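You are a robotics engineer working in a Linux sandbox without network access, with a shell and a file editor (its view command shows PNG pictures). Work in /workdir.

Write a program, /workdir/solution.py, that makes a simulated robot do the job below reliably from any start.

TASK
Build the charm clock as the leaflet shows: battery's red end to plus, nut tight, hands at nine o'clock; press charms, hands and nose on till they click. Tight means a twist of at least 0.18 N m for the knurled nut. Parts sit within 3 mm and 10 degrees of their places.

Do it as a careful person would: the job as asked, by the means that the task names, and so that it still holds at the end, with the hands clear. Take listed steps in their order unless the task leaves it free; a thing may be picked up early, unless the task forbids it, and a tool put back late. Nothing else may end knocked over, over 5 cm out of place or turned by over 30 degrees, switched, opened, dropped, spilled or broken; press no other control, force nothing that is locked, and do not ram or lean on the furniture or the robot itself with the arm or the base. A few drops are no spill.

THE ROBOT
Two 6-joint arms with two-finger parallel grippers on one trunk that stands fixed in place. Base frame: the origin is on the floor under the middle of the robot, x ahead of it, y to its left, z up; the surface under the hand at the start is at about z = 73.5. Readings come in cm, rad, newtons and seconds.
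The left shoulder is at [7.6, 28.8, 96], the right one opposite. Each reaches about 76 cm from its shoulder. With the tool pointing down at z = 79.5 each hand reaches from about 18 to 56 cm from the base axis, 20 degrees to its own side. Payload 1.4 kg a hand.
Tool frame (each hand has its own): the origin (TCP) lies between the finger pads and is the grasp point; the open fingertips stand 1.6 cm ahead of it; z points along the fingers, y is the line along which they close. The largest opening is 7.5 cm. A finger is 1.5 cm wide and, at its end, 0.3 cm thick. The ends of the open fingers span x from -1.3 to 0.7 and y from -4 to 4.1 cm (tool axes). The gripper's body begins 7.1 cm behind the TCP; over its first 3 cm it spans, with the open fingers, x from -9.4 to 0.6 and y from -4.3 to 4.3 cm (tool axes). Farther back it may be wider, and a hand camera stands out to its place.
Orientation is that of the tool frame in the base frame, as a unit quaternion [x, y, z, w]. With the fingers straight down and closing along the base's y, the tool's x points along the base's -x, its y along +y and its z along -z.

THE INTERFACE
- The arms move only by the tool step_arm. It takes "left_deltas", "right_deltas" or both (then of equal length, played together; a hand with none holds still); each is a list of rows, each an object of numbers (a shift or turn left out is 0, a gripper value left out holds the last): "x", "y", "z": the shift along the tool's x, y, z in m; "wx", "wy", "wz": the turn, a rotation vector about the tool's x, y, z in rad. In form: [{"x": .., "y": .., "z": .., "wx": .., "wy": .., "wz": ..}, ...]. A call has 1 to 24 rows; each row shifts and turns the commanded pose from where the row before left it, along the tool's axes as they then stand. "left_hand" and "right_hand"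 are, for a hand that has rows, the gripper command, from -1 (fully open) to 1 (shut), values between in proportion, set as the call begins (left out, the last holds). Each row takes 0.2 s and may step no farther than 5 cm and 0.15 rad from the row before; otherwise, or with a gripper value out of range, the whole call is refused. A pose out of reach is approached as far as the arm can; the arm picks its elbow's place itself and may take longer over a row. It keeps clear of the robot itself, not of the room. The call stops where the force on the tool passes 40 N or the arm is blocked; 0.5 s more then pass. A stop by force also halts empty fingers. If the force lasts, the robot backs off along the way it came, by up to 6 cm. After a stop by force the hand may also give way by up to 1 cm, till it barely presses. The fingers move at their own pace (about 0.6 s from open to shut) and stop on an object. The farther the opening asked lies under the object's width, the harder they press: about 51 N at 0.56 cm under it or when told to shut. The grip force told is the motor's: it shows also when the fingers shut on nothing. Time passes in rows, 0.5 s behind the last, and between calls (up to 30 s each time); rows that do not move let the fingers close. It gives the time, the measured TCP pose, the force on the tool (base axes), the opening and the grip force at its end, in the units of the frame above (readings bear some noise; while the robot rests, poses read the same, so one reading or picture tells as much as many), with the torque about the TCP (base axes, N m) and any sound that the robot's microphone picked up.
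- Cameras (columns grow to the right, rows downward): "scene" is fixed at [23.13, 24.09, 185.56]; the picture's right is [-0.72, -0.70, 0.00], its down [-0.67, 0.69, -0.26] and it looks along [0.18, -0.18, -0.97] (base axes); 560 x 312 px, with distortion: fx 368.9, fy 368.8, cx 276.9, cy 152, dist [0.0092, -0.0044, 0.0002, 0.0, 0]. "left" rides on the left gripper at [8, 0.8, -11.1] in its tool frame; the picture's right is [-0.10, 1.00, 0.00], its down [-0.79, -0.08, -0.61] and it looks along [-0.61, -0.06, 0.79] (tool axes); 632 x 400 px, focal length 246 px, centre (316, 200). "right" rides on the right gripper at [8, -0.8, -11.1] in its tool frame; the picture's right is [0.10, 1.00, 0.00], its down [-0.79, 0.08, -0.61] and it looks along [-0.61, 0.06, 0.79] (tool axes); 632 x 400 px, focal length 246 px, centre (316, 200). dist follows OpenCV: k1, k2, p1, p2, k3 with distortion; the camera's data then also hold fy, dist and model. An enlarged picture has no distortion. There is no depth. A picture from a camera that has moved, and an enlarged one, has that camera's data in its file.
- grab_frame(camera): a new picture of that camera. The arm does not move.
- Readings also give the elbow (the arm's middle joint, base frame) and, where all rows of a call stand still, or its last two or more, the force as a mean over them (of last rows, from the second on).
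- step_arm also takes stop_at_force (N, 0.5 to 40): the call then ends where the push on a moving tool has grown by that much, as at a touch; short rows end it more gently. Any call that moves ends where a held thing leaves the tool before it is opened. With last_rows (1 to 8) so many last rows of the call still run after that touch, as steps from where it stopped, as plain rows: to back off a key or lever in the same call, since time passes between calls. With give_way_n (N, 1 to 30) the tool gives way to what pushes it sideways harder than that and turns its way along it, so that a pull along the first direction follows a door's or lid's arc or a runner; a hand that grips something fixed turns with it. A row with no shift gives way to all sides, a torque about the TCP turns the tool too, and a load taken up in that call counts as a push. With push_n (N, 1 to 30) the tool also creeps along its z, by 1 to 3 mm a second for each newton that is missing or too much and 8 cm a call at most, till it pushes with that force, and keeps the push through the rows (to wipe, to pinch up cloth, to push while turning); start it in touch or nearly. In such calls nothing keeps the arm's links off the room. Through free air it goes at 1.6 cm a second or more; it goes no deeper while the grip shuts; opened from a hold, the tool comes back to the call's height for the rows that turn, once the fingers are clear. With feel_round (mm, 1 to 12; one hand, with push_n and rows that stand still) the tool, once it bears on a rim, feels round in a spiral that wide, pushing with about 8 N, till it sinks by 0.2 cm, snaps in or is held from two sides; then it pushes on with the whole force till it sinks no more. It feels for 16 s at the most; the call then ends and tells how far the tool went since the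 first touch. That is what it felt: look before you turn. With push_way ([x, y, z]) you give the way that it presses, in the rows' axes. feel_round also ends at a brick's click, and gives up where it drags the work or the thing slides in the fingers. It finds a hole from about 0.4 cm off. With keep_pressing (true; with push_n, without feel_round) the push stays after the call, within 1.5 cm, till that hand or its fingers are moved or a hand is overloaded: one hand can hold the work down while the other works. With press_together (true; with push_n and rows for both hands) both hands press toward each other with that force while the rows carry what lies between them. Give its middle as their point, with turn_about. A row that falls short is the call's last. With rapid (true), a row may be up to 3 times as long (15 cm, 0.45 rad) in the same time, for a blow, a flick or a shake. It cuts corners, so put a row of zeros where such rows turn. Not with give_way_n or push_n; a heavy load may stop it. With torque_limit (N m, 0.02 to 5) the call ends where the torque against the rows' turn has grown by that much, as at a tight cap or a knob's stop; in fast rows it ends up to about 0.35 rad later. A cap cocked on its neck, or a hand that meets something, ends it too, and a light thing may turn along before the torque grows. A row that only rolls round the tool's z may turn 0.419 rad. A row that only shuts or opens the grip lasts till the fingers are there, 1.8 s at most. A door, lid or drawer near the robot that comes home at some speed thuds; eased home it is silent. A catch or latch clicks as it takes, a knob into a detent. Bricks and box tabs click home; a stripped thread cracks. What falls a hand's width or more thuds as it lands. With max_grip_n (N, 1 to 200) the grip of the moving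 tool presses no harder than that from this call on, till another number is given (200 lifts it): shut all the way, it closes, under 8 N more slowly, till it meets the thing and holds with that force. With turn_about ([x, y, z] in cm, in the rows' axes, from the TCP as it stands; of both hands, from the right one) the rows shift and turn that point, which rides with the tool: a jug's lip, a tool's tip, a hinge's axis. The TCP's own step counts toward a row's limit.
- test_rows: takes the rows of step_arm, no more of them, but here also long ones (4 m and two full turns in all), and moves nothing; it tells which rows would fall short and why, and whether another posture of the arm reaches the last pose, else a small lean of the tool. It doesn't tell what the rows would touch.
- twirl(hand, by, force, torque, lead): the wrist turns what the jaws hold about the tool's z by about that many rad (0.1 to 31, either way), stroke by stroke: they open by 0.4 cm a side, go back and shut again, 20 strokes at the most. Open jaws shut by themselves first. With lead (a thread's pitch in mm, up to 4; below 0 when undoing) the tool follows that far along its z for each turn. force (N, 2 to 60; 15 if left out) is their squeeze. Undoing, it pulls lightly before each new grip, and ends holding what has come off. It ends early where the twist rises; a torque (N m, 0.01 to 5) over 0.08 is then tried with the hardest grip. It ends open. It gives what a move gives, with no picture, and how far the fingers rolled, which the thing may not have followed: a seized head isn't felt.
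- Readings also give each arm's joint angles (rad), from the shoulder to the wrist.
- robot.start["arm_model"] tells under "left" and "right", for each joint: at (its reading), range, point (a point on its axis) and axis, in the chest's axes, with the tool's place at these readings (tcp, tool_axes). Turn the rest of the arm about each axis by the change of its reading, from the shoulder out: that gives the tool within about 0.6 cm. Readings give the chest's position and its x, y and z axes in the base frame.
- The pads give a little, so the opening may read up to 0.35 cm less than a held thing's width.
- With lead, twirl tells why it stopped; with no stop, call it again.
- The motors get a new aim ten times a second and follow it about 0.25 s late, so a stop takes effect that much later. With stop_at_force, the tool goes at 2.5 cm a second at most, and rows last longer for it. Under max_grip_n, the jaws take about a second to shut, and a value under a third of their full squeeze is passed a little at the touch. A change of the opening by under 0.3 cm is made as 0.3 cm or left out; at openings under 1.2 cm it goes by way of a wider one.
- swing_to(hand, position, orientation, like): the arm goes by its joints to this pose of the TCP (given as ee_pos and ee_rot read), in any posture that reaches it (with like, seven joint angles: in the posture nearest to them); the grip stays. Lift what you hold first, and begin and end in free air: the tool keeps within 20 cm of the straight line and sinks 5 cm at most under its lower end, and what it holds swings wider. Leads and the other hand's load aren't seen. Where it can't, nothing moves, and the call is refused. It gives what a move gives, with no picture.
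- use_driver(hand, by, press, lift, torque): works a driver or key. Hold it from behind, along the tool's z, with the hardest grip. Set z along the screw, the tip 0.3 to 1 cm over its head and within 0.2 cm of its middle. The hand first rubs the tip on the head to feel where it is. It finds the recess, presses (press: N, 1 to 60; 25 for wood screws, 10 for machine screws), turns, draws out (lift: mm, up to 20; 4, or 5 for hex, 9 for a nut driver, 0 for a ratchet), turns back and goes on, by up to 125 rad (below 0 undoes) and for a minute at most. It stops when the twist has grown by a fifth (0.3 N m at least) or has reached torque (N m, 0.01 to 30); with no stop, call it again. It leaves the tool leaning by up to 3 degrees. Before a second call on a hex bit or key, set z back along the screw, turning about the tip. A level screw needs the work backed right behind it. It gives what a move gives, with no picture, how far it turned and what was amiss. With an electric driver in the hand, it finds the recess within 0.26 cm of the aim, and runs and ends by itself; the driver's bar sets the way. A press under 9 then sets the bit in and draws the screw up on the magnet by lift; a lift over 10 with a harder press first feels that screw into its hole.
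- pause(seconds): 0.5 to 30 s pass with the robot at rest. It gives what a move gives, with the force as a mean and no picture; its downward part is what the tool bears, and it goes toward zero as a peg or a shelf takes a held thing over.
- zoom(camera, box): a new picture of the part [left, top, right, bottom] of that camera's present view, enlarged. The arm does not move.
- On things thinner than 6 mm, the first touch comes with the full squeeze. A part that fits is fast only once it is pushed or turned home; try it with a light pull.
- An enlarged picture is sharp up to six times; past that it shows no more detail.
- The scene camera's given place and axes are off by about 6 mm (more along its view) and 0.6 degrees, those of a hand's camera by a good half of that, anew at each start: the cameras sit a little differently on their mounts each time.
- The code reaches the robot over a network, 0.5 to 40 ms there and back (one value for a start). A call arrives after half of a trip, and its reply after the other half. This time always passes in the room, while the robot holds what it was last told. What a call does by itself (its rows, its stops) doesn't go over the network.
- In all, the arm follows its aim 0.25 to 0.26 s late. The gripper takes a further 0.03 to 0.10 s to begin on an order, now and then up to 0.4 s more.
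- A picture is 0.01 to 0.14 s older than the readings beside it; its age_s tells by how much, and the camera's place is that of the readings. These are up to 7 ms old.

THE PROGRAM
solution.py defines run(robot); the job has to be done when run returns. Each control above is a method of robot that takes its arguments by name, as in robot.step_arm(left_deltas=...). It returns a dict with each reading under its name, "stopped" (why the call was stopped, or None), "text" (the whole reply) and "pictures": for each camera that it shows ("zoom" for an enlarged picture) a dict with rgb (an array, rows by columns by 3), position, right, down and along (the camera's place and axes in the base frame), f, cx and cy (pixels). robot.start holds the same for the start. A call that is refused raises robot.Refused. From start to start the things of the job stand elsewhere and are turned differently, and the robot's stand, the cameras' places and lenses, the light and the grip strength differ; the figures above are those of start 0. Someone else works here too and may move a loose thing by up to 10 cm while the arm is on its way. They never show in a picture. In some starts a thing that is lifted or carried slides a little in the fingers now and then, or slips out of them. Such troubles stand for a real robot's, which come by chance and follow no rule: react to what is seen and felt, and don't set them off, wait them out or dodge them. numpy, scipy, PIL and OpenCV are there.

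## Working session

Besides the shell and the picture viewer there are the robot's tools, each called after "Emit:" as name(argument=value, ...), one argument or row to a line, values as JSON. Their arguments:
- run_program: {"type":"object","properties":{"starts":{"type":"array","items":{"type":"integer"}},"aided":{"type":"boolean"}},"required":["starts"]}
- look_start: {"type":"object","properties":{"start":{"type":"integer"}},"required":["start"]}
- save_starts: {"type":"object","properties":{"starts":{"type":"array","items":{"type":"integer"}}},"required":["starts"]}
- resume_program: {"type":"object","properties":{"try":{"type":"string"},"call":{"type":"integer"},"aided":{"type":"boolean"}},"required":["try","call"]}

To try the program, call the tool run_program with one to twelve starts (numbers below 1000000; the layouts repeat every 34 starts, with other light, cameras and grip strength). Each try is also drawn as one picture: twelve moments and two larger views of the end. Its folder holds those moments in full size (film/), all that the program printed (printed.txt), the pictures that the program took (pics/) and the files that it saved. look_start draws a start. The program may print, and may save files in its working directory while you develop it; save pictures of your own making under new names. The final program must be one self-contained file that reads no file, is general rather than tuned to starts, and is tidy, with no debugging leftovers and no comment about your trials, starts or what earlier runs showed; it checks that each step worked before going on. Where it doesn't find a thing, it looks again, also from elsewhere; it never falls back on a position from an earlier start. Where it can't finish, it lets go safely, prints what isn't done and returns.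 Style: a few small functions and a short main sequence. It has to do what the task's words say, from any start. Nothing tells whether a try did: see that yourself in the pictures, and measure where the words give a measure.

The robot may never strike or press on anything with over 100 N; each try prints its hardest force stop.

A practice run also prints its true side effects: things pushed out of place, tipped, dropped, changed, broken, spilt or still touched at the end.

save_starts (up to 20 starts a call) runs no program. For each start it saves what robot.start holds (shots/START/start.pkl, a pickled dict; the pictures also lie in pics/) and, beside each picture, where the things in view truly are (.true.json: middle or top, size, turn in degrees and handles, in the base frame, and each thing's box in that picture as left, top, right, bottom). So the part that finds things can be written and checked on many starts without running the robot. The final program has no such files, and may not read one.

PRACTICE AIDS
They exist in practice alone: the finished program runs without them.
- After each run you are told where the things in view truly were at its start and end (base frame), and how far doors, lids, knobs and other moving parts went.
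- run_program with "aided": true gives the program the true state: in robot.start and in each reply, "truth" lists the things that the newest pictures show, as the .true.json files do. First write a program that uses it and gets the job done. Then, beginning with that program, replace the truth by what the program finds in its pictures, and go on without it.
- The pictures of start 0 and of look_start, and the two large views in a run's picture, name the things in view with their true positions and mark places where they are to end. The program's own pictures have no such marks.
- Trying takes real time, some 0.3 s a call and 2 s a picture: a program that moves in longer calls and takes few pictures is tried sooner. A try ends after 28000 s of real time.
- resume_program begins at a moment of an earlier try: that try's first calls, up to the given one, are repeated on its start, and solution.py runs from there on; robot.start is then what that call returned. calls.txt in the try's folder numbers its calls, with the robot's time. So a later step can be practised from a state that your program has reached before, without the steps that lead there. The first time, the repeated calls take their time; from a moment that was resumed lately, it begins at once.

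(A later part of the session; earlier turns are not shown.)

Emit:
run_program(
  starts=[54,55,58,59,60,95,66,62,63,115,116,144],
)

```text
start 54: the program ran to its end; ended at 2216 s after 1193 calls; force stops 0; side effects: none; picture: runs/055_start54/film.png
truly, at the start (base frame, cm): bear face dial middle [42.9, 47.9, 74.3], turned 141.0 degrees; clock battery middle [60.6, 28.0, 74.2], turned 72.0 degrees; knurled nut middle [59.4, 7.5, 73.9], turned 176.0 degrees; red bear charm middle [33.6, -1.1, 74.0], turned 137.0 degrees; pink heart charm middle [40.4, 0.3, 74.0], turned -87.0 degrees; gold star charm middle [58.4, 2.0, 74.0], turned -91.0 degrees; yellow bear charm middle [37.7, -29.3, 74.0], turned 9.0 degrees; gold star charm middle [42.3, -13.3, 74.0], turned 111.0 degrees; pink heart charm middle [39.3, -7.6, 74.0], turned -116.0 degrees; blue bear charm middle [25.0, -1.0, 74.0], turned 148.0 degrees; pink heart charm middle [45.2, -5.3, 74.0], turned -87.0 degrees; gold star charm middle [33.8, -19.6, 74.0], turned -178.0 degrees; green bear charm middle [56.8, -3.8, 74.0], turned -66.0 degrees; gold star charm middle [51.7, -23.5, 74.0], turned 9.0 degrees; pink heart charm middle [50.1, 1.5, 74.0], turned -124.0 degrees; hour hand middle [63.3, -2.1, 73.9], turned -60.0 degrees
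truly, at the end (base frame, cm): bear face dial middle [45.6, 14.8, 77.4], turned -92.0 degrees; knurled nut middle [45.6, 14.8, 78.7], turned -145.0 degrees; red bear charm middle [53.9, 14.6, 77.8], turned -92.0 degrees; pink heart charm middle [52.8, 18.8, 77.8], turned -92.0 degrees; gold star charm middle [41.7, 22.0, 77.8], turned -163.0 degrees; yellow bear charm middle [45.4, 6.5, 77.8], turned -93.0 degrees; gold star charm middle [49.6, 7.5, 77.8], turned -92.0 degrees; pink heart charm middle [52.5, 10.5, 77.8], turned -92.0 degrees; blue bear charm middle [37.4, 15.1, 77.8], turned -92.0 degrees; pink heart charm middle [38.2, 10.9, 77.8], turned -91.0 degrees; gold star charm middle [41.3, 7.8, 77.8], turned -92.0 degrees; green bear charm middle [45.9, 23.1, 77.8], turned -93.0 degrees; gold star charm middle [50.1, 21.9, 77.8], turned -92.0 degrees; pink heart charm middle [38.4, 19.2, 77.8], turned -92.0 degrees; hour hand middle [45.7, 16.6, 79.8], turned -92.0 degrees; minute hand middle [48.3, 14.7, 80.8], turned -92.0 degrees
The clock is built.

start 55: the program ran to its end; ended at 1992 s after 1080 calls; force stops 0; side effects: none; picture: runs/055_start55/film.png
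truly, at the start (base frame, cm): bear face dial middle [48.2, 51.8, 74.3], turned -135.0 degrees; clock battery middle [59.8, 30.9, 74.2], turned 141.0 degrees; knurled nut middle [59.4, 20.4, 73.9], turned -54.0 degrees; red bear charm middle [45.6, -19.0, 74.0], turned 40.0 degrees; pink heart charm middle [30.2, 13.1, 74.0], turned -103.0 degrees; gold star charm middle [59.0, 8.1, 74.0], turned -118.0 degrees; yellow bear charm middle [33.8, -21.3, 74.0], turned 53.0 degrees; gold star charm middle [52.2, -18.5, 74.0], turned 40.0 degrees; pink heart charm middle [49.5, -8.0, 74.0], turned -86.0 degrees; blue bear charm middle [35.3, -2.5, 74.0], turned -147.0 degrees; pink heart charm middle [37.9, 6.8, 74.0], turned -63.0 degrees; gold star charm middle [42.6, -8.2, 74.0], turned -87.0 degrees; green bear charm middle [52.1, 5.4, 74.0], turned -66.0 degrees; gold star charm middle [40.0, -14.9, 74.0], turned 147.0 degrees; pink heart charm middle [46.7, 2.2, 74.0], turned -118.0 degrees; hour hand middle [57.5, -3.2, 73.9], turned -96.0 degrees
truly, at the end (base frame, cm): bear face dial middle [45.2, 20.1, 77.4], turned -92.0 degrees; clock battery middle [39.6, 20.3, 75.4], turned -92.0 degrees; knurled nut middle [45.2, 20.1, 78.7], turned -179.0 degrees; red bear charm middle [53.6, 19.8, 77.8], turned -92.0 degrees; pink heart charm middle [52.1, 15.7, 77.8], turned -90.0 degrees; gold star charm middle [41.4, 27.5, 77.8], turned -92.0 degrees; yellow bear charm middle [44.9, 11.8, 77.8], turned -92.0 degrees; gold star charm middle [40.8, 13.3, 77.8], turned -20.0 degrees; pink heart charm middle [38.1, 24.6, 77.8], turned -92.0 degrees; blue bear charm middle [37.0, 20.5, 77.8], turned -93.0 degrees; pink heart charm middle [52.4, 24.0, 77.8], turned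 -92.0 degrees; gold star charm middle [49.7, 27.2, 77.8], turned -92.0 degrees; green bear charm middle [45.6, 28.4, 77.9], turned -92.0 degrees; gold star charm middle [48.9, 12.7, 77.8], turned 124.0 degrees; pink heart charm middle [37.8, 16.3, 77.8], turned -92.0 degrees; hour hand middle [45.3, 21.9, 79.8], turned -92.0 degrees
The clock is built.

start 58: the program ran to its end; ended at 2178 s after 1212 calls; force stops 0; side effects: none; picture: runs/055_start58/film.png
truly, at the start (base frame, cm): bear face dial middle [37.5, 26.1, 74.3], turned -69.0 degrees; clock battery middle [56.2, 20.1, 74.2], turned 69.0 degrees; knurled nut middle [61.5, 1.2, 73.9], turned 99.0 degrees; red bear charm middle [42.1, -35.7, 74.0], turned 122.0 degrees; pink heart charm middle [38.7, -15.2, 74.0], turned -96.0 degrees; gold star charm middle [50.9, -28.1, 74.0], turned -83.0 degrees; yellow bear charm middle [31.6, -38.5, 74.0], turned 74.0 degrees; gold star charm middle [53.5, -45.7, 74.0], turned 23.0 degrees; pink heart charm middle [60.8, -25.4, 74.0], turned -74.0 degrees; blue bear charm middle [22.6, -15.7, 74.0], turned -61.0 degrees; pink heart charm middle [43.2, -21.7, 74.0], turned -82.0 degrees; gold star charm middle [42.9, -27.4, 74.0], turned 112.0 degrees; green bear charm middle [54.1, -17.6, 74.0], turned -103.0 degrees; gold star charm middle [47.2, -35.9, 74.0], turned -171.0 degrees; pink heart charm middle [43.6, -14.4, 74.0], turned -71.0 degrees; hour hand middle [61.6, -5.4, 73.9], turned 108.0 degrees
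truly, at the end (base frame, cm): bear face dial middle [45.9, 0.0, 77.4], turned -91.0 degrees; knurled nut middle [45.8, 0.1, 78.7], turned 108.0 degrees; red bear charm middle [54.2, 0.0, 77.8], turned -90.0 degrees; pink heart charm middle [53.0, 4.1, 77.8], turned -91.0 degrees; gold star charm middle [50.2, 7.2, 77.8], turned -91.0 degrees; yellow bear charm middle [45.9, -8.3, 77.8], turned -90.0 degrees; gold star charm middle [41.8, -7.1, 77.8], turned -91.0 degrees; pink heart charm middle [38.6, 4.3, 77.8], turned -91.0 degrees; blue bear charm middle [37.6, 0.1, 77.8], turned -91.0 degrees; pink heart charm middle [38.6, -4.0, 77.8], turned -92.0 degrees; gold star charm middle [41.8, 7.1, 77.8], turned -162.0 degrees; green bear charm middle [46.0, 8.3, 77.8], turned -90.0 degrees; gold star charm middle [49.8, -7.3, 77.8], turned 125.0 degrees; pink heart charm middle [52.9, -4.2, 77.8], turned -92.0 degrees; hour hand middle [45.8, 1.8, 79.8], turned -91.0 degrees; minute hand middle [48.6, 0.0, 80.8], turned -91.0 degrees
The clock is built.

start 59: the program ran to its end; ended at 1942 s after 1101 calls; force stops 0; side effects: none; picture: runs/055_start59/film.png
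truly, at the start (base frame, cm): bear face dial middle [47.4, 32.6, 74.3], turned 42.0 degrees; clock battery middle [62.0, -0.5, 74.2], turned -80.0 degrees; knurled nut middle [67.1, 10.8, 73.9], turned -14.0 degrees; red bear charm middle [38.3, -15.3, 74.0], turned -89.0 degrees; pink heart charm middle [29.6, -0.6, 74.0], turned -111.0 degrees; gold star charm middle [49.1, -16.2, 74.0], turned -32.0 degrees; yellow bear charm middle [28.2, -21.4, 74.0], turned 126.0 degrees; gold star charm middle [28.0, -29.8, 74.0], turned 27.0 degrees; pink heart charm middle [59.8, -25.2, 74.0], turned -85.0 degrees; blue bear charm middle [33.8, -9.3, 74.0], turned 110.0 degrees; pink heart charm middle [42.6, -14.8, 74.0], turned -92.0 degrees; gold star charm middle [34.4, -24.9, 74.0], turned -37.0 degrees; green bear charm middle [52.1, -9.9, 74.0], turned -93.0 degrees; gold star charm middle [42.3, -24.5, 74.0], turned 126.0 degrees; pink heart charm middle [46.7, -8.4, 74.0], turned -69.0 degrees; hour hand middle [67.6, -7.9, 73.9], turned -67.0 degrees
truly, at the end (base frame, cm): bear face dial middle [43.7, 5.8, 77.4], turned -91.0 degrees; clock battery middle [38.1, 6.0, 75.5], turned -91.0 degrees; knurled nut middle [43.7, 5.8, 78.7], turned -139.0 degrees; red bear charm middle [52.0, 5.6, 77.8], turned -91.0 degrees; pink heart charm middle [50.9, 9.8, 77.8], turned -91.0 degrees; gold star charm middle [47.7, -1.3, 77.8], turned -20.0 degrees; yellow bear charm middle [43.6, -2.5, 77.8], turned -90.0 degrees; gold star charm middle [48.1, 12.9, 77.8], turned -91.0 degrees; pink heart charm middle [36.3, 1.8, 77.8], turned -93.0 degrees; blue bear charm middle [35.4, 6.0, 77.8], turned -91.0 degrees; pink heart charm middle [50.7, 1.5, 77.8], turned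 -91.0 degrees; gold star charm middle [39.7, 12.9, 77.8], turned -163.0 degrees; green bear charm middle [43.9, 14.1, 77.8], turned -91.0 degrees; gold star charm middle [39.2, -1.4, 77.8], turned 125.0 degrees; pink heart charm middle [36.5, 10.1, 77.8], turned -91.0 degrees; hour hand middle [43.7, 7.6, 79.8], turned -91.0 degrees
The clock is built.

start 60: the program ran to its end; ended at 7972 s after 2954 calls; force stops 0; side effects: none; picture: runs/055_start60/film.png
truly, at the start (base frame, cm): bear face dial middle [50.0, 39.4, 74.3], turned 106.0 degrees; clock battery middle [65.8, 21.7, 74.2], turned 51.0 degrees; knurled nut middle [68.3, 9.1, 73.9], turned -1.0 degrees; red bear charm middle [35.6, -15.9, 74.0], turned -6.0 degrees; pink heart charm middle [36.8, -4.2, 74.0], turned -118.0 degrees; gold star charm middle [65.5, -5.4, 74.0], turned -91.0 degrees; yellow bear charm middle [51.7, -25.6, 74.0], turned -112.0 degrees; gold star charm middle [41.7, -32.5, 74.0], turned 38.0 degrees; pink heart charm middle [61.8, -12.6, 74.0], turned -98.0 degrees; blue bear charm middle [29.9, -7.2, 74.0], turned -56.0 degrees; pink heart charm middle [42.3, -4.0, 74.0], turned -90.0 degrees; gold star charm middle [42.2, -9.3, 74.0], turned 27.0 degrees; green bear charm middle [69.4, 0.3, 74.0], turned -97.0 degrees; gold star charm middle [57.1, -29.5, 74.0], turned 148.0 degrees; pink heart charm middle [51.0, -8.0, 74.0], turned -110.0 degrees; hour hand middle [60.3, -7.0, 73.9], turned -100.0 degrees
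truly, at the end (base frame, cm): bear face dial middle [52.4, 11.5, 77.4], turned -103.0 degrees; clock battery middle [46.9, 12.7, 75.4], turned -102.0 degrees; knurled nut middle [52.4, 11.5, 78.7], turned -61.0 degrees; red bear charm middle [35.6, -15.9, 74.0], turned -6.0 degrees; pink heart charm middle [36.8, -4.2, 74.0], turned -118.0 degrees; gold star charm middle [65.5, -5.4, 74.0], turned -91.0 degrees; yellow bear charm middle [51.7, -25.6, 74.0], turned -112.0 degrees; gold star charm middle [41.7, -32.5, 74.0], turned 38.0 degrees; pink heart charm middle [61.8, -12.6, 74.0], turned -98.0 degrees; blue bear charm middle [29.9, -7.2, 74.0], turned -56.0 degrees; pink heart charm middle [42.3, -4.0, 74.0], turned -90.0 degrees; gold star charm middle [42.2, -9.3, 74.0], turned 27.0 degrees; green bear charm middle [69.4, 0.3, 74.0], turned -97.0 degrees; gold star charm middle [57.1, -29.5, 74.0], turned 148.0 degrees; pink heart charm middle [51.0, -8.0, 74.0], turned -110.0 degrees; hour hand middle [60.3, -7.0, 73.9], turned -100.0 degrees
Stopped, as the nut does not get tight. Not done: tightening the nut, green bear, blue bear, yellow bear, red bear, heart, heart, heart, heart, star, star, star, star, hour hand, minute hand, nose

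start 95: the program ran to its end; ended at 1910 s after 1058 calls; force stops 0; side effects: none; picture: runs/055_start95/film.png
truly, at the start (base frame, cm): bear face dial middle [37.4, 50.9, 74.3], turned -37.0 degrees; clock battery middle [58.1, 40.1, 74.2], turned -95.0 degrees; knurled nut middle [66.5, 11.9, 73.9], turned 43.0 degrees; red bear charm middle [44.4, -10.4, 74.0], turned 165.0 degrees; pink heart charm middle [29.2, 17.9, 74.0], turned -116.0 degrees; gold star charm middle [48.0, -1.3, 74.0], turned -38.0 degrees; yellow bear charm middle [24.2, -13.4, 74.0], turned 89.0 degrees; gold star charm middle [54.4, -10.4, 74.0], turned -78.0 degrees; pink heart charm middle [38.8, -9.0, 74.0], turned -66.0 degrees; blue bear charm middle [26.8, 6.2, 74.0], turned -39.0 degrees; pink heart charm middle [36.5, -3.0, 74.0], turned -61.0 degrees; gold star charm middle [23.2, 0.5, 74.0], turned -113.0 degrees; green bear charm middle [59.9, 13.3, 74.0], turned -73.0 degrees; gold star charm middle [48.7, -21.1, 74.0], turned 166.0 degrees; pink heart charm middle [41.1, 6.4, 74.0], turned -61.0 degrees; hour hand middle [54.4, 3.5, 73.9], turned -68.0 degrees
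truly, at the end (base frame, cm): bear face dial middle [46.0, 19.8, 77.4], turned -92.0 degrees; clock battery middle [40.4, 19.8, 75.4], turned -92.0 degrees; knurled nut middle [46.0, 19.7, 78.7], turned -75.0 degrees; red bear charm middle [54.4, 19.5, 77.8], turned -92.0 degrees; pink heart charm middle [38.8, 24.1, 77.8], turned -92.0 degrees; gold star charm middle [50.4, 27.0, 77.8], turned -20.0 degrees; yellow bear charm middle [45.8, 11.5, 77.8], turned -91.0 degrees; gold star charm middle [41.5, 12.6, 77.8], turned 124.0 degrees; pink heart charm middle [53.0, 15.4, 77.8], turned -92.0 degrees; blue bear charm middle [37.8, 20.0, 77.8], turned -92.0 degrees; pink heart charm middle [53.2, 23.7, 77.8], turned -91.0 degrees; gold star charm middle [50.1, 12.5, 77.8], turned -92.0 degrees; green bear charm middle [46.3, 28.1, 77.8], turned -92.0 degrees; gold star charm middle [42.1, 27.2, 77.8], turned -20.0 degrees; pink heart charm middle [38.6, 15.8, 77.8], turned -92.0 degrees; hour hand middle [46.0, 21.4, 79.8], turned -92.0 degrees
The clock is built.

start 66: the program ran to its end; ended at 2189 s after 1218 calls; force stops 0; side effects: none; picture: runs/055_start66/film.png
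truly, at the start (base frame, cm): bear face dial middle [43.2, 37.9, 74.3], turned 17.0 degrees; clock battery middle [64.8, 23.4, 74.2], turned -142.0 degrees; knurled nut middle [64.6, 11.5, 73.9], turned 175.0 degrees; red bear charm middle [51.7, -17.7, 74.0], turned -91.0 degrees; pink heart charm middle [36.3, 5.8, 74.0], turned -110.0 degrees; gold star charm middle [45.8, -5.8, 74.0], turned -100.0 degrees; yellow bear charm middle [31.4, -24.4, 74.0], turned 107.0 degrees; gold star charm middle [47.1, -31.5, 74.0], turned 140.0 degrees; pink heart charm middle [69.9, -13.4, 74.0], turned -127.0 degrees; blue bear charm middle [34.1, -6.0, 74.0], turned -83.0 degrees; pink heart charm middle [40.9, -3.5, 74.0], turned -62.0 degrees; gold star charm middle [38.8, -22.3, 74.0], turned 17.0 degrees; green bear charm middle [54.6, -3.9, 74.0], turned -62.0 degrees; gold star charm middle [53.6, -24.6, 74.0], turned -127.0 degrees; pink heart charm middle [60.6, -5.1, 74.0], turned -52.0 degrees; hour hand middle [50.7, -11.4, 73.9], turned 5.0 degrees
truly, at the end (base frame, cm): bear face dial middle [50.8, 9.9, 77.4], turned -91.0 degrees; knurled nut middle [50.8, 9.9, 78.7], turned -178.0 degrees; red bear charm middle [59.2, 9.7, 77.8], turned -91.0 degrees; pink heart charm middle [58.0, 13.9, 77.8], turned -91.0 degrees; gold star charm middle [55.3, 17.0, 77.8], turned -91.0 degrees; yellow bear charm middle [50.7, 1.6, 77.8], turned -92.0 degrees; gold star charm middle [46.7, 17.2, 77.8], turned 53.0 degrees; pink heart charm middle [43.6, 14.2, 77.8], turned -91.0 degrees; blue bear charm middle [42.6, 10.0, 77.8], turned -91.0 degrees; pink heart charm middle [57.8, 5.6, 77.8], turned -91.0 degrees; gold star charm middle [46.4, 2.8, 77.8], turned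 54.0 degrees; green bear charm middle [51.1, 18.2, 77.8], turned -91.0 degrees; gold star charm middle [54.8, 2.4, 77.8], turned -164.0 degrees; pink heart charm middle [43.5, 5.9, 77.8], turned -91.0 degrees; hour hand middle [50.8, 11.6, 79.8], turned -91.0 degrees; minute hand middle [53.5, 9.9, 80.8], turned -91.0 degrees
The clock is built.

start 62: the program ran to its end; ended at 1905 s after 1056 calls; force stops 0; side effects: none; picture: runs/055_start62/film.png
truly, at the start (base frame, cm): bear face dial middle [48.9, 32.9, 74.3], turned -46.0 degrees; clock battery middle [59.6, 14.3, 74.2], turned 10.0 degrees; knurled nut middle [61.2, -9.1, 73.9], turned -171.0 degrees; red bear charm middle [39.4, -24.3, 74.0], turned 146.0 degrees; pink heart charm middle [30.8, -4.8, 74.0], turned -99.0 degrees; gold star charm middle [53.4, -22.0, 74.0], turned -66.0 degrees; yellow bear charm middle [39.7, -37.8, 74.0], turned -109.0 degrees; gold star charm middle [46.1, -33.0, 74.0], turned 69.0 degrees; pink heart charm middle [51.6, -16.8, 74.0], turned -108.0 degrees; blue bear charm middle [32.2, -16.4, 74.0], turned 68.0 degrees; pink heart charm middle [46.4, -22.1, 74.0], turned -86.0 degrees; gold star charm middle [30.7, -33.4, 74.0], turned 25.0 degrees; green bear charm middle [64.5, -2.6, 74.0], turned -124.0 degrees; gold star charm middle [52.0, -43.5, 74.0], turned -115.0 degrees; pink heart charm middle [39.6, -18.8, 74.0], turned -71.0 degrees; hour hand middle [62.6, -19.0, 73.9], turned 166.0 degrees
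truly, at the end (base frame, cm): bear face dial middle [45.7, -0.1, 77.4], turned -90.0 degrees; knurled nut middle [45.7, 0.0, 78.7], turned 107.0 degrees; red bear charm middle [54.0, 0.0, 77.8], turned -89.0 degrees; pink heart charm middle [38.4, -4.3, 77.8], turned -91.0 degrees; gold star charm middle [49.8, 7.3, 77.8], turned -17.0 degrees; yellow bear charm middle [45.8, -8.3, 77.8], turned -89.0 degrees; gold star charm middle [49.9, -7.1, 77.8], turned -18.0 degrees; pink heart charm middle [52.7, 4.2, 77.8], turned -90.0 degrees; blue bear charm middle [37.4, -0.1, 77.8], turned -89.0 degrees; pink heart charm middle [38.3, 4.0, 77.8], turned -89.0 degrees; gold star charm middle [41.4, -7.2, 77.8], turned 54.0 degrees; green bear charm middle [45.7, 8.3, 77.8], turned -89.0 degrees; gold star charm middle [41.5, 7.0, 77.8], turned -161.0 degrees; pink heart charm middle [52.8, -4.1, 77.8], turned -90.0 degrees; hour hand middle [45.7, 1.7, 79.8], turned -89.0 degrees; minute hand middle [48.4, 0.0, 80.8], turned -89.0 degrees
The clock is built.

start 63: the program ran to its end; ended at 1844 s after 1031 calls; force stops 0; side effects: none; picture: runs/055_start63/film.png
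truly, at the start (base frame, cm): bear face dial middle [39.9, 43.0, 74.3], turned -155.0 degrees; clock battery middle [63.9, 23.0, 74.2], turned -98.0 degrees; knurled nut middle [61.8, 1.7, 73.9], turned 45.0 degrees; red bear charm middle [40.8, -15.2, 74.0], turned -119.0 degrees; pink heart charm middle [28.4, 9.2, 74.0], turned -66.0 degrees; gold star charm middle [43.6, -8.8, 74.0], turned -80.0 degrees; yellow bear charm middle [27.5, -15.8, 74.0], turned -117.0 degrees; gold star charm middle [33.7, -17.2, 74.0], turned -92.0 degrees; pink heart charm middle [48.5, -12.2, 74.0], turned -106.0 degrees; blue bear charm middle [32.8, 3.9, 74.0], turned 116.0 degrees; pink heart charm middle [38.3, -0.3, 74.0], turned -114.0 degrees; gold star charm middle [26.5, -7.6, 74.0], turned -127.0 degrees; green bear charm middle [51.8, -1.6, 74.0], turned -114.0 degrees; gold star charm middle [37.3, -22.6, 74.0], turned -20.0 degrees; pink heart charm middle [43.3, -3.9, 74.0], turned -79.0 degrees; hour hand middle [65.6, -4.5, 73.9], turned 2.0 degrees
truly, at the end (base frame, cm): bear face dial middle [46.0, 15.0, 77.4], turned -92.0 degrees; knurled nut middle [45.9, 15.0, 78.7], turned -31.0 degrees; red bear charm middle [54.3, 14.7, 77.8], turned -92.0 degrees; pink heart charm middle [38.5, 11.1, 77.8], turned -92.0 degrees; gold star charm middle [50.0, 7.7, 77.8], turned -92.0 degrees; yellow bear charm middle [45.7, 6.7, 77.8], turned -92.0 degrees; gold star charm middle [41.7, 8.0, 77.8], turned -93.0 degrees; pink heart charm middle [38.8, 19.4, 77.8], turned -92.0 degrees; blue bear charm middle [37.7, 15.3, 77.8], turned -93.0 degrees; pink heart charm middle [53.2, 18.9, 77.8], turned -92.0 degrees; gold star charm middle [50.4, 21.9, 77.8],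 turned -164.0 degrees; green bear charm middle [46.3, 23.3, 77.8], turned -92.0 degrees; gold star charm middle [42.2, 22.3, 77.8], turned -92.0 degrees; pink heart charm middle [52.9, 10.6, 77.8], turned -91.0 degrees; hour hand middle [46.0, 16.7, 79.8], turned -92.0 degrees; minute hand middle [48.7, 14.9, 80.8], turned -92.0 degrees
The clock is built.

start 115: the program ran to its end; ended at 2244 s after 1299 calls; force stops 0; side effects: none; picture: runs/055_start115/film.png
truly, at the start (base frame, cm): bear face dial middle [49.4, 49.3, 74.3], turned 106.0 degrees; clock battery middle [67.5, 31.7, 74.2], turned -6.0 degrees; knurled nut middle [67.4, 23.8, 73.9], turned -52.0 degrees; red bear charm middle [44.3, -1.2, 74.0], turned -95.0 degrees; pink heart charm middle [40.6, 5.1, 74.0], turned -101.0 degrees; gold star charm middle [66.5, -0.7, 74.0], turned -56.0 degrees; yellow bear charm middle [30.2, -7.6, 74.0], turned -60.0 degrees; gold star charm middle [34.9, -14.0, 74.0], turned -4.0 degrees; pink heart charm middle [61.3, -10.9, 74.0], turned -107.0 degrees; blue bear charm middle [38.8, -0.7, 74.0], turned -70.0 degrees; pink heart charm middle [48.3, -6.3, 74.0], turned -83.0 degrees; gold star charm middle [29.3, -1.8, 74.0], turned 134.0 degrees; green bear charm middle [70.8, 12.7, 74.0], turned -36.0 degrees; gold star charm middle [53.3, -20.0, 74.0], turned 177.0 degrees; pink heart charm middle [46.4, 5.8, 74.0], turned -79.0 degrees; hour hand middle [55.5, -1.1, 73.9], turned -168.0 degrees
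truly, at the end (base frame, cm): bear face dial middle [50.8, 19.4, 77.4], turned -92.0 degrees; knurled nut middle [50.8, 19.5, 78.7], turned -151.0 degrees; red bear charm middle [59.2, 19.1, 77.8], turned -92.0 degrees; pink heart charm middle [58.0, 23.3, 77.8], turned -91.0 degrees; gold star charm middle [47.0, 26.7, 77.8], turned -91.0 degrees; yellow bear charm middle [50.6, 11.1, 77.8], turned -91.0 degrees; gold star charm middle [54.6, 12.2, 77.8], turned 52.0 degrees; pink heart charm middle [43.6, 23.8, 77.8], turned -95.0 degrees; blue bear charm middle [42.6, 19.7, 77.8], turned -92.0 degrees; pink heart charm middle [57.8, 15.0, 77.8], turned -92.0 degrees; gold star charm middle [55.2, 26.6, 77.8], turned -20.0 degrees; green bear charm middle [51.1, 27.7, 77.8], turned -92.0 degrees; gold star charm middle [46.3, 12.4, 77.8], turned 53.0 degrees; pink heart charm middle [43.4, 15.5, 77.8], turned -92.0 degrees; hour hand middle [50.8, 21.2, 79.8], turned -92.0 degrees; minute hand middle [53.5, 19.4, 80.8], turned -92.0 degrees
The clock is built.

start 116: the program ran to its end; ended at 1976 s after 1110 calls; force stops 0; side effects: none; picture: runs/055_start116/film.png
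truly, at the start (base frame, cm): bear face dial middle [43.2, 29.6, 74.3], turned 31.0 degrees; clock battery middle [64.2, 3.3, 74.2], turned 172.0 degrees; knurled nut middle [63.8, -2.3, 73.9], turned 154.0 degrees; red bear charm middle [34.0, -28.9, 74.0], turned -112.0 degrees; pink heart charm middle [39.7, -18.3, 74.0], turned -121.0 degrees; gold star charm middle [56.1, -21.7, 74.0], turned -70.0 degrees; yellow bear charm middle [29.3, -37.9, 74.0], turned 146.0 degrees; gold star charm middle [55.9, -36.8, 74.0], turned -40.0 degrees; pink heart charm middle [53.5, -28.5, 74.0], turned -56.0 degrees; blue bear charm middle [49.5, -17.5, 74.0], turned -110.0 degrees; pink heart charm middle [48.3, -23.4, 74.0], turned -117.0 degrees; gold star charm middle [42.1, -25.3, 74.0], turned 133.0 degrees; green bear charm middle [56.9, -14.4, 74.0], turned -178.0 degrees; gold star charm middle [59.0, -31.1, 74.0], turned 157.0 degrees; pink heart charm middle [37.6, -12.6, 74.0], turned -75.0 degrees; hour hand middle [64.8, -12.7, 73.9], turned -159.0 degrees
truly, at the end (base frame, cm): bear face dial middle [45.8, 0.2, 77.4], turned -91.0 degrees; clock battery middle [40.2, 0.3, 75.4], turned -91.0 degrees; knurled nut middle [45.8, 0.2, 78.7], turned 49.0 degrees; red bear charm middle [54.1, 0.1, 77.8], turned -91.0 degrees; pink heart charm middle [38.6, 4.4, 77.8], turned -91.0 degrees; gold star charm middle [49.9, 7.4, 77.8], turned 54.0 degrees; yellow bear charm middle [45.7, -8.1, 77.8], turned -90.0 degrees; gold star charm middle [41.4, -6.9, 77.8], turned 53.0 degrees; pink heart charm middle [38.4, -3.9, 77.8], turned -91.0 degrees; blue bear charm middle [37.5, 0.3, 77.8], turned -91.0 degrees; pink heart charm middle [52.8, -4.1, 77.8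], turned -91.0 degrees; gold star charm middle [49.7, -7.0, 77.8], turned 53.0 degrees; green bear charm middle [46.0, 8.5, 77.8], turned -91.0 degrees; gold star charm middle [41.7, 7.3, 77.8], turned -163.0 degrees; pink heart charm middle [52.9, 4.2, 77.8], turned -91.0 degrees; hour hand middle [45.8, 1.9, 79.8], turned -91.0 degrees
The clock is built.

start 144: the program ran to its end; ended at 1764 s after 971 calls; force stops 0; side effects: none; picture: runs/055_start144/film.png
truly, at the start (base frame, cm): bear face dial middle [42.0, 31.5, 74.3], turned 39.0 degrees; clock battery middle [61.0, 8.3, 74.2], turned 150.0 degrees; knurled nut middle [67.6, -6.3, 73.9], turned -16.0 degrees; red bear charm middle [45.6, -28.2, 74.0], turned 5.0 degrees; pink heart charm middle [51.8, -16.5, 74.0], turned -54.0 degrees; gold star charm middle [52.3, -27.3, 74.0], turned 81.0 degrees; yellow bear charm middle [30.5, -35.7, 74.0], turned 135.0 degrees; gold star charm middle [41.3, -37.9, 74.0], turned -64.0 degrees; pink heart charm middle [59.3, -27.8, 74.0], turned -116.0 degrees; blue bear charm middle [31.0, -22.6, 74.0], turned -107.0 degrees; pink heart charm middle [39.8, -17.8, 74.0], turned -116.0 degrees; gold star charm middle [40.8, -27.1, 74.0], turned -101.0 degrees; green bear charm middle [61.0, -3.9, 74.0], turned -42.0 degrees; gold star charm middle [57.0, -35.8, 74.0], turned -61.0 degrees; pink heart charm middle [46.5, -13.5, 74.0], turned -78.0 degrees; hour hand middle [62.4, -13.0, 73.9], turned 164.0 degrees
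truly, at the end (base frame, cm): bear face dial middle [45.7, 0.0, 77.4], turned -91.0 degrees; clock battery middle [40.1, 0.2, 75.4], turned -91.0 degrees; knurled nut middle [45.7, 0.0, 78.7], turned -95.0 degrees; red bear charm middle [54.0, -0.1, 77.8], turned -91.0 degrees; pink heart charm middle [52.7, -4.2, 77.8], turned -92.0 degrees; gold star charm middle [49.8, 7.1, 77.8], turned 125.0 degrees; yellow bear charm middle [45.6, -8.3, 77.8], turned -90.0 degrees; gold star charm middle [49.7, -7.1, 77.8], turned -19.0 degrees; pink heart charm middle [38.3, -4.0, 77.8], turned -91.0 degrees; blue bear charm middle [37.4, 0.2, 77.8], turned -91.0 degrees; pink heart charm middle [52.8, 4.1, 77.8], turned -92.0 degrees; gold star charm middle [41.5, -7.1, 77.8], turned -90.0 degrees; green bear charm middle [45.8, 8.3, 77.8], turned -91.0 degrees; gold star charm middle [41.6, 7.4, 77.8], turned -19.0 degrees; pink heart charm middle [38.4, 4.3, 77.8], turned -90.0 degrees; hour hand middle [45.7, 1.8, 79.8], turned -91.0 degrees
The clock is built.
```

```bash
cd /workdir; cmp solution.py dev/final_055.py && echo same; wc -l runs/055_start60/calls.txt; sed -n '150,330p' runs/055_start60/calls.txt | cut -c1-150 | grep -n -i -E "torque|stop" | head -12; sed -n '400,425p' runs/055_start60/calls.txt | cut -c1-220; timeout 60 python - <<'E'
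import cv2, numpy as np, glob
ims=[]
for s in (54,55,58,59,60,95,66,62,63,115,116,144):
    fs=sorted(glob.glob(f'/workdir/runs/055_start{s}/pics/*zoom.png'),key=lambda f:int(f.split('/')[-1].split('_')[0]))
    im=cv2.resize(cv2.imread(fs[-1]),(420,266),interpolation=cv2.INTER_AREA); cv2.putText(im,str(s),(5,20),0,0.7,(0,0,255),2); ims.append(im)
cv2.imwrite('/tmp/a.png',np.vstack([np.hstack(ims[i:i+3]) for i in range(0,12,3)]))
E
```

```text
same
2954 runs/055_start60/calls.txt
400 887.1 s step_arm
401 888.4 s step_arm
402 890.1 s step_arm
403 894.9 s step_arm
404 900.0 s step_arm
405 905.1 s step_arm
406 906.2 s step_arm
407 908.0 s step_arm
408 913.3 s step_arm
409 918.6 s step_arm
410 919.4 s step_arm
411 919.4 s zoom
412 920.8 s step_arm
413 922.8 s step_arm
414 924.1 s step_arm
415 926.0 s step_arm
416 927.3 s step_arm
417 929.1 s step_arm
418 936.0 s step_arm
419 940.8 s step_arm
420 945.0 s step_arm
421 946.3 s step_arm
422 947.6 s step_arm
423 953.0 s step_arm
424 958.3 s step_arm
425 959.0 s step_arm
```

View /tmp/a.png

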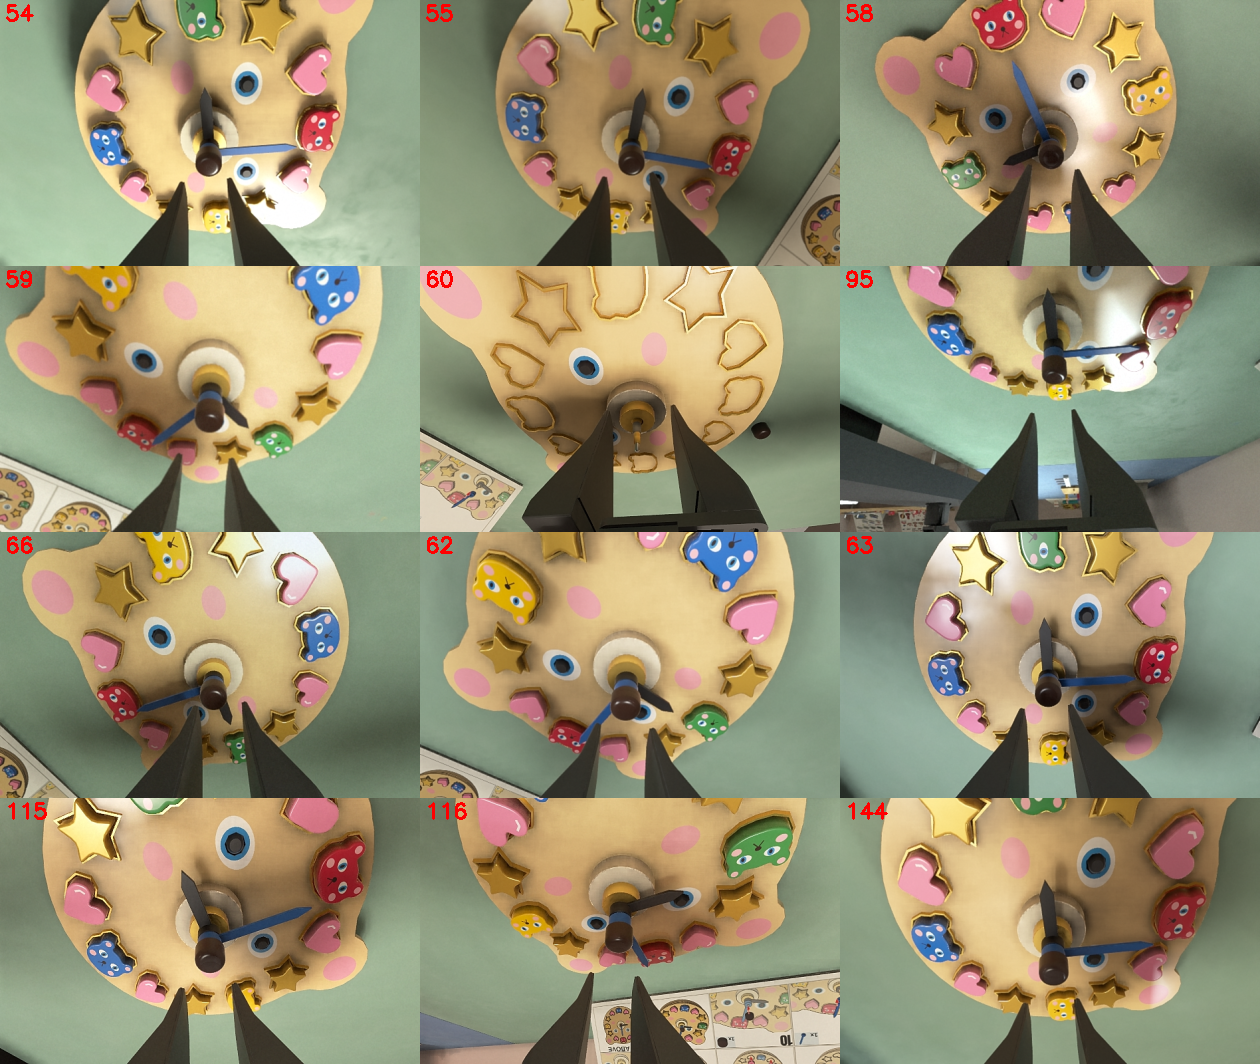

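```bash
cd /workdir; for s in 54 55 58 59 60 95 66 62 63 115 116 144; do echo "$s: grabs after set-up: $(awk '$1>95 && /grab_frame/' runs/055_start$s/calls.txt | wc -l) | $(head -c 100 runs/055_start$s/printed.txt | tr '\n' ' ')"; done; ls runs/055_start60 | head; timeout 40 python - <<'E'
import cv2, numpy as np, glob
fs=sorted(glob.glob('/workdir/runs/055_start60/pics/*zoom.png'),key=lambda f:int(f.split('/')[-1].split('_')[0]))
n=[int(f.split('/')[-1].split('_')[0]) for f in fs]
ims=[]
for i in np.linspace(len(fs)-165,len(fs)-1,12).astype(int):
    im=cv2.resize(cv2.imread(fs[i]),(316,200),interpolation=cv2.INTER_AREA); cv2.putText(im,str(n[i]),(5,20),0,0.6,(0,0,255),2); ims.append(im)
cv2.imwrite('/tmp/a.png',np.vstack([np.hstack(ims[i:i+4]) for i in range(0,12,4)]))
E
```

```text
54: grabs after set-up: 2 | The clock is built. 
55: grabs after set-up: 0 | The clock is built. 
58: grabs after set-up: 1 | The clock is built. 
59: grabs after set-up: 0 | The clock is built. 
60: grabs after set-up: 2 | Stopped, as the nut does not get tight. Not done: tightening the nut, green bear, blue bear, yellow 
95: grabs after set-up: 1 | The clock is built. 
66: grabs after set-up: 2 | The clock is built. 
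62: grabs after set-up: 2 | The clock is built. 
63: grabs after set-up: 0 | The clock is built. 
115: grabs after set-up: 1 | The clock is built. 
116: grabs after set-up: 0 | The clock is built. 
144: grabs after set-up: 0 | The clock is built. 
calls.txt
film
film.png
pics
printed.txt
solution.py
```

View /tmp/a.png

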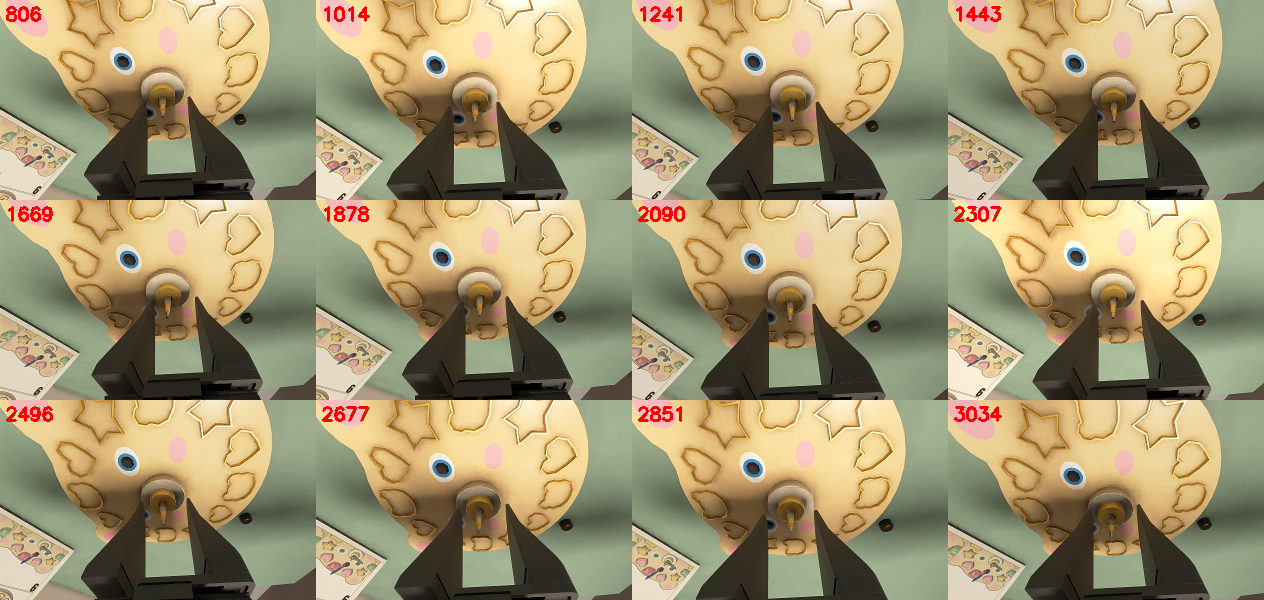

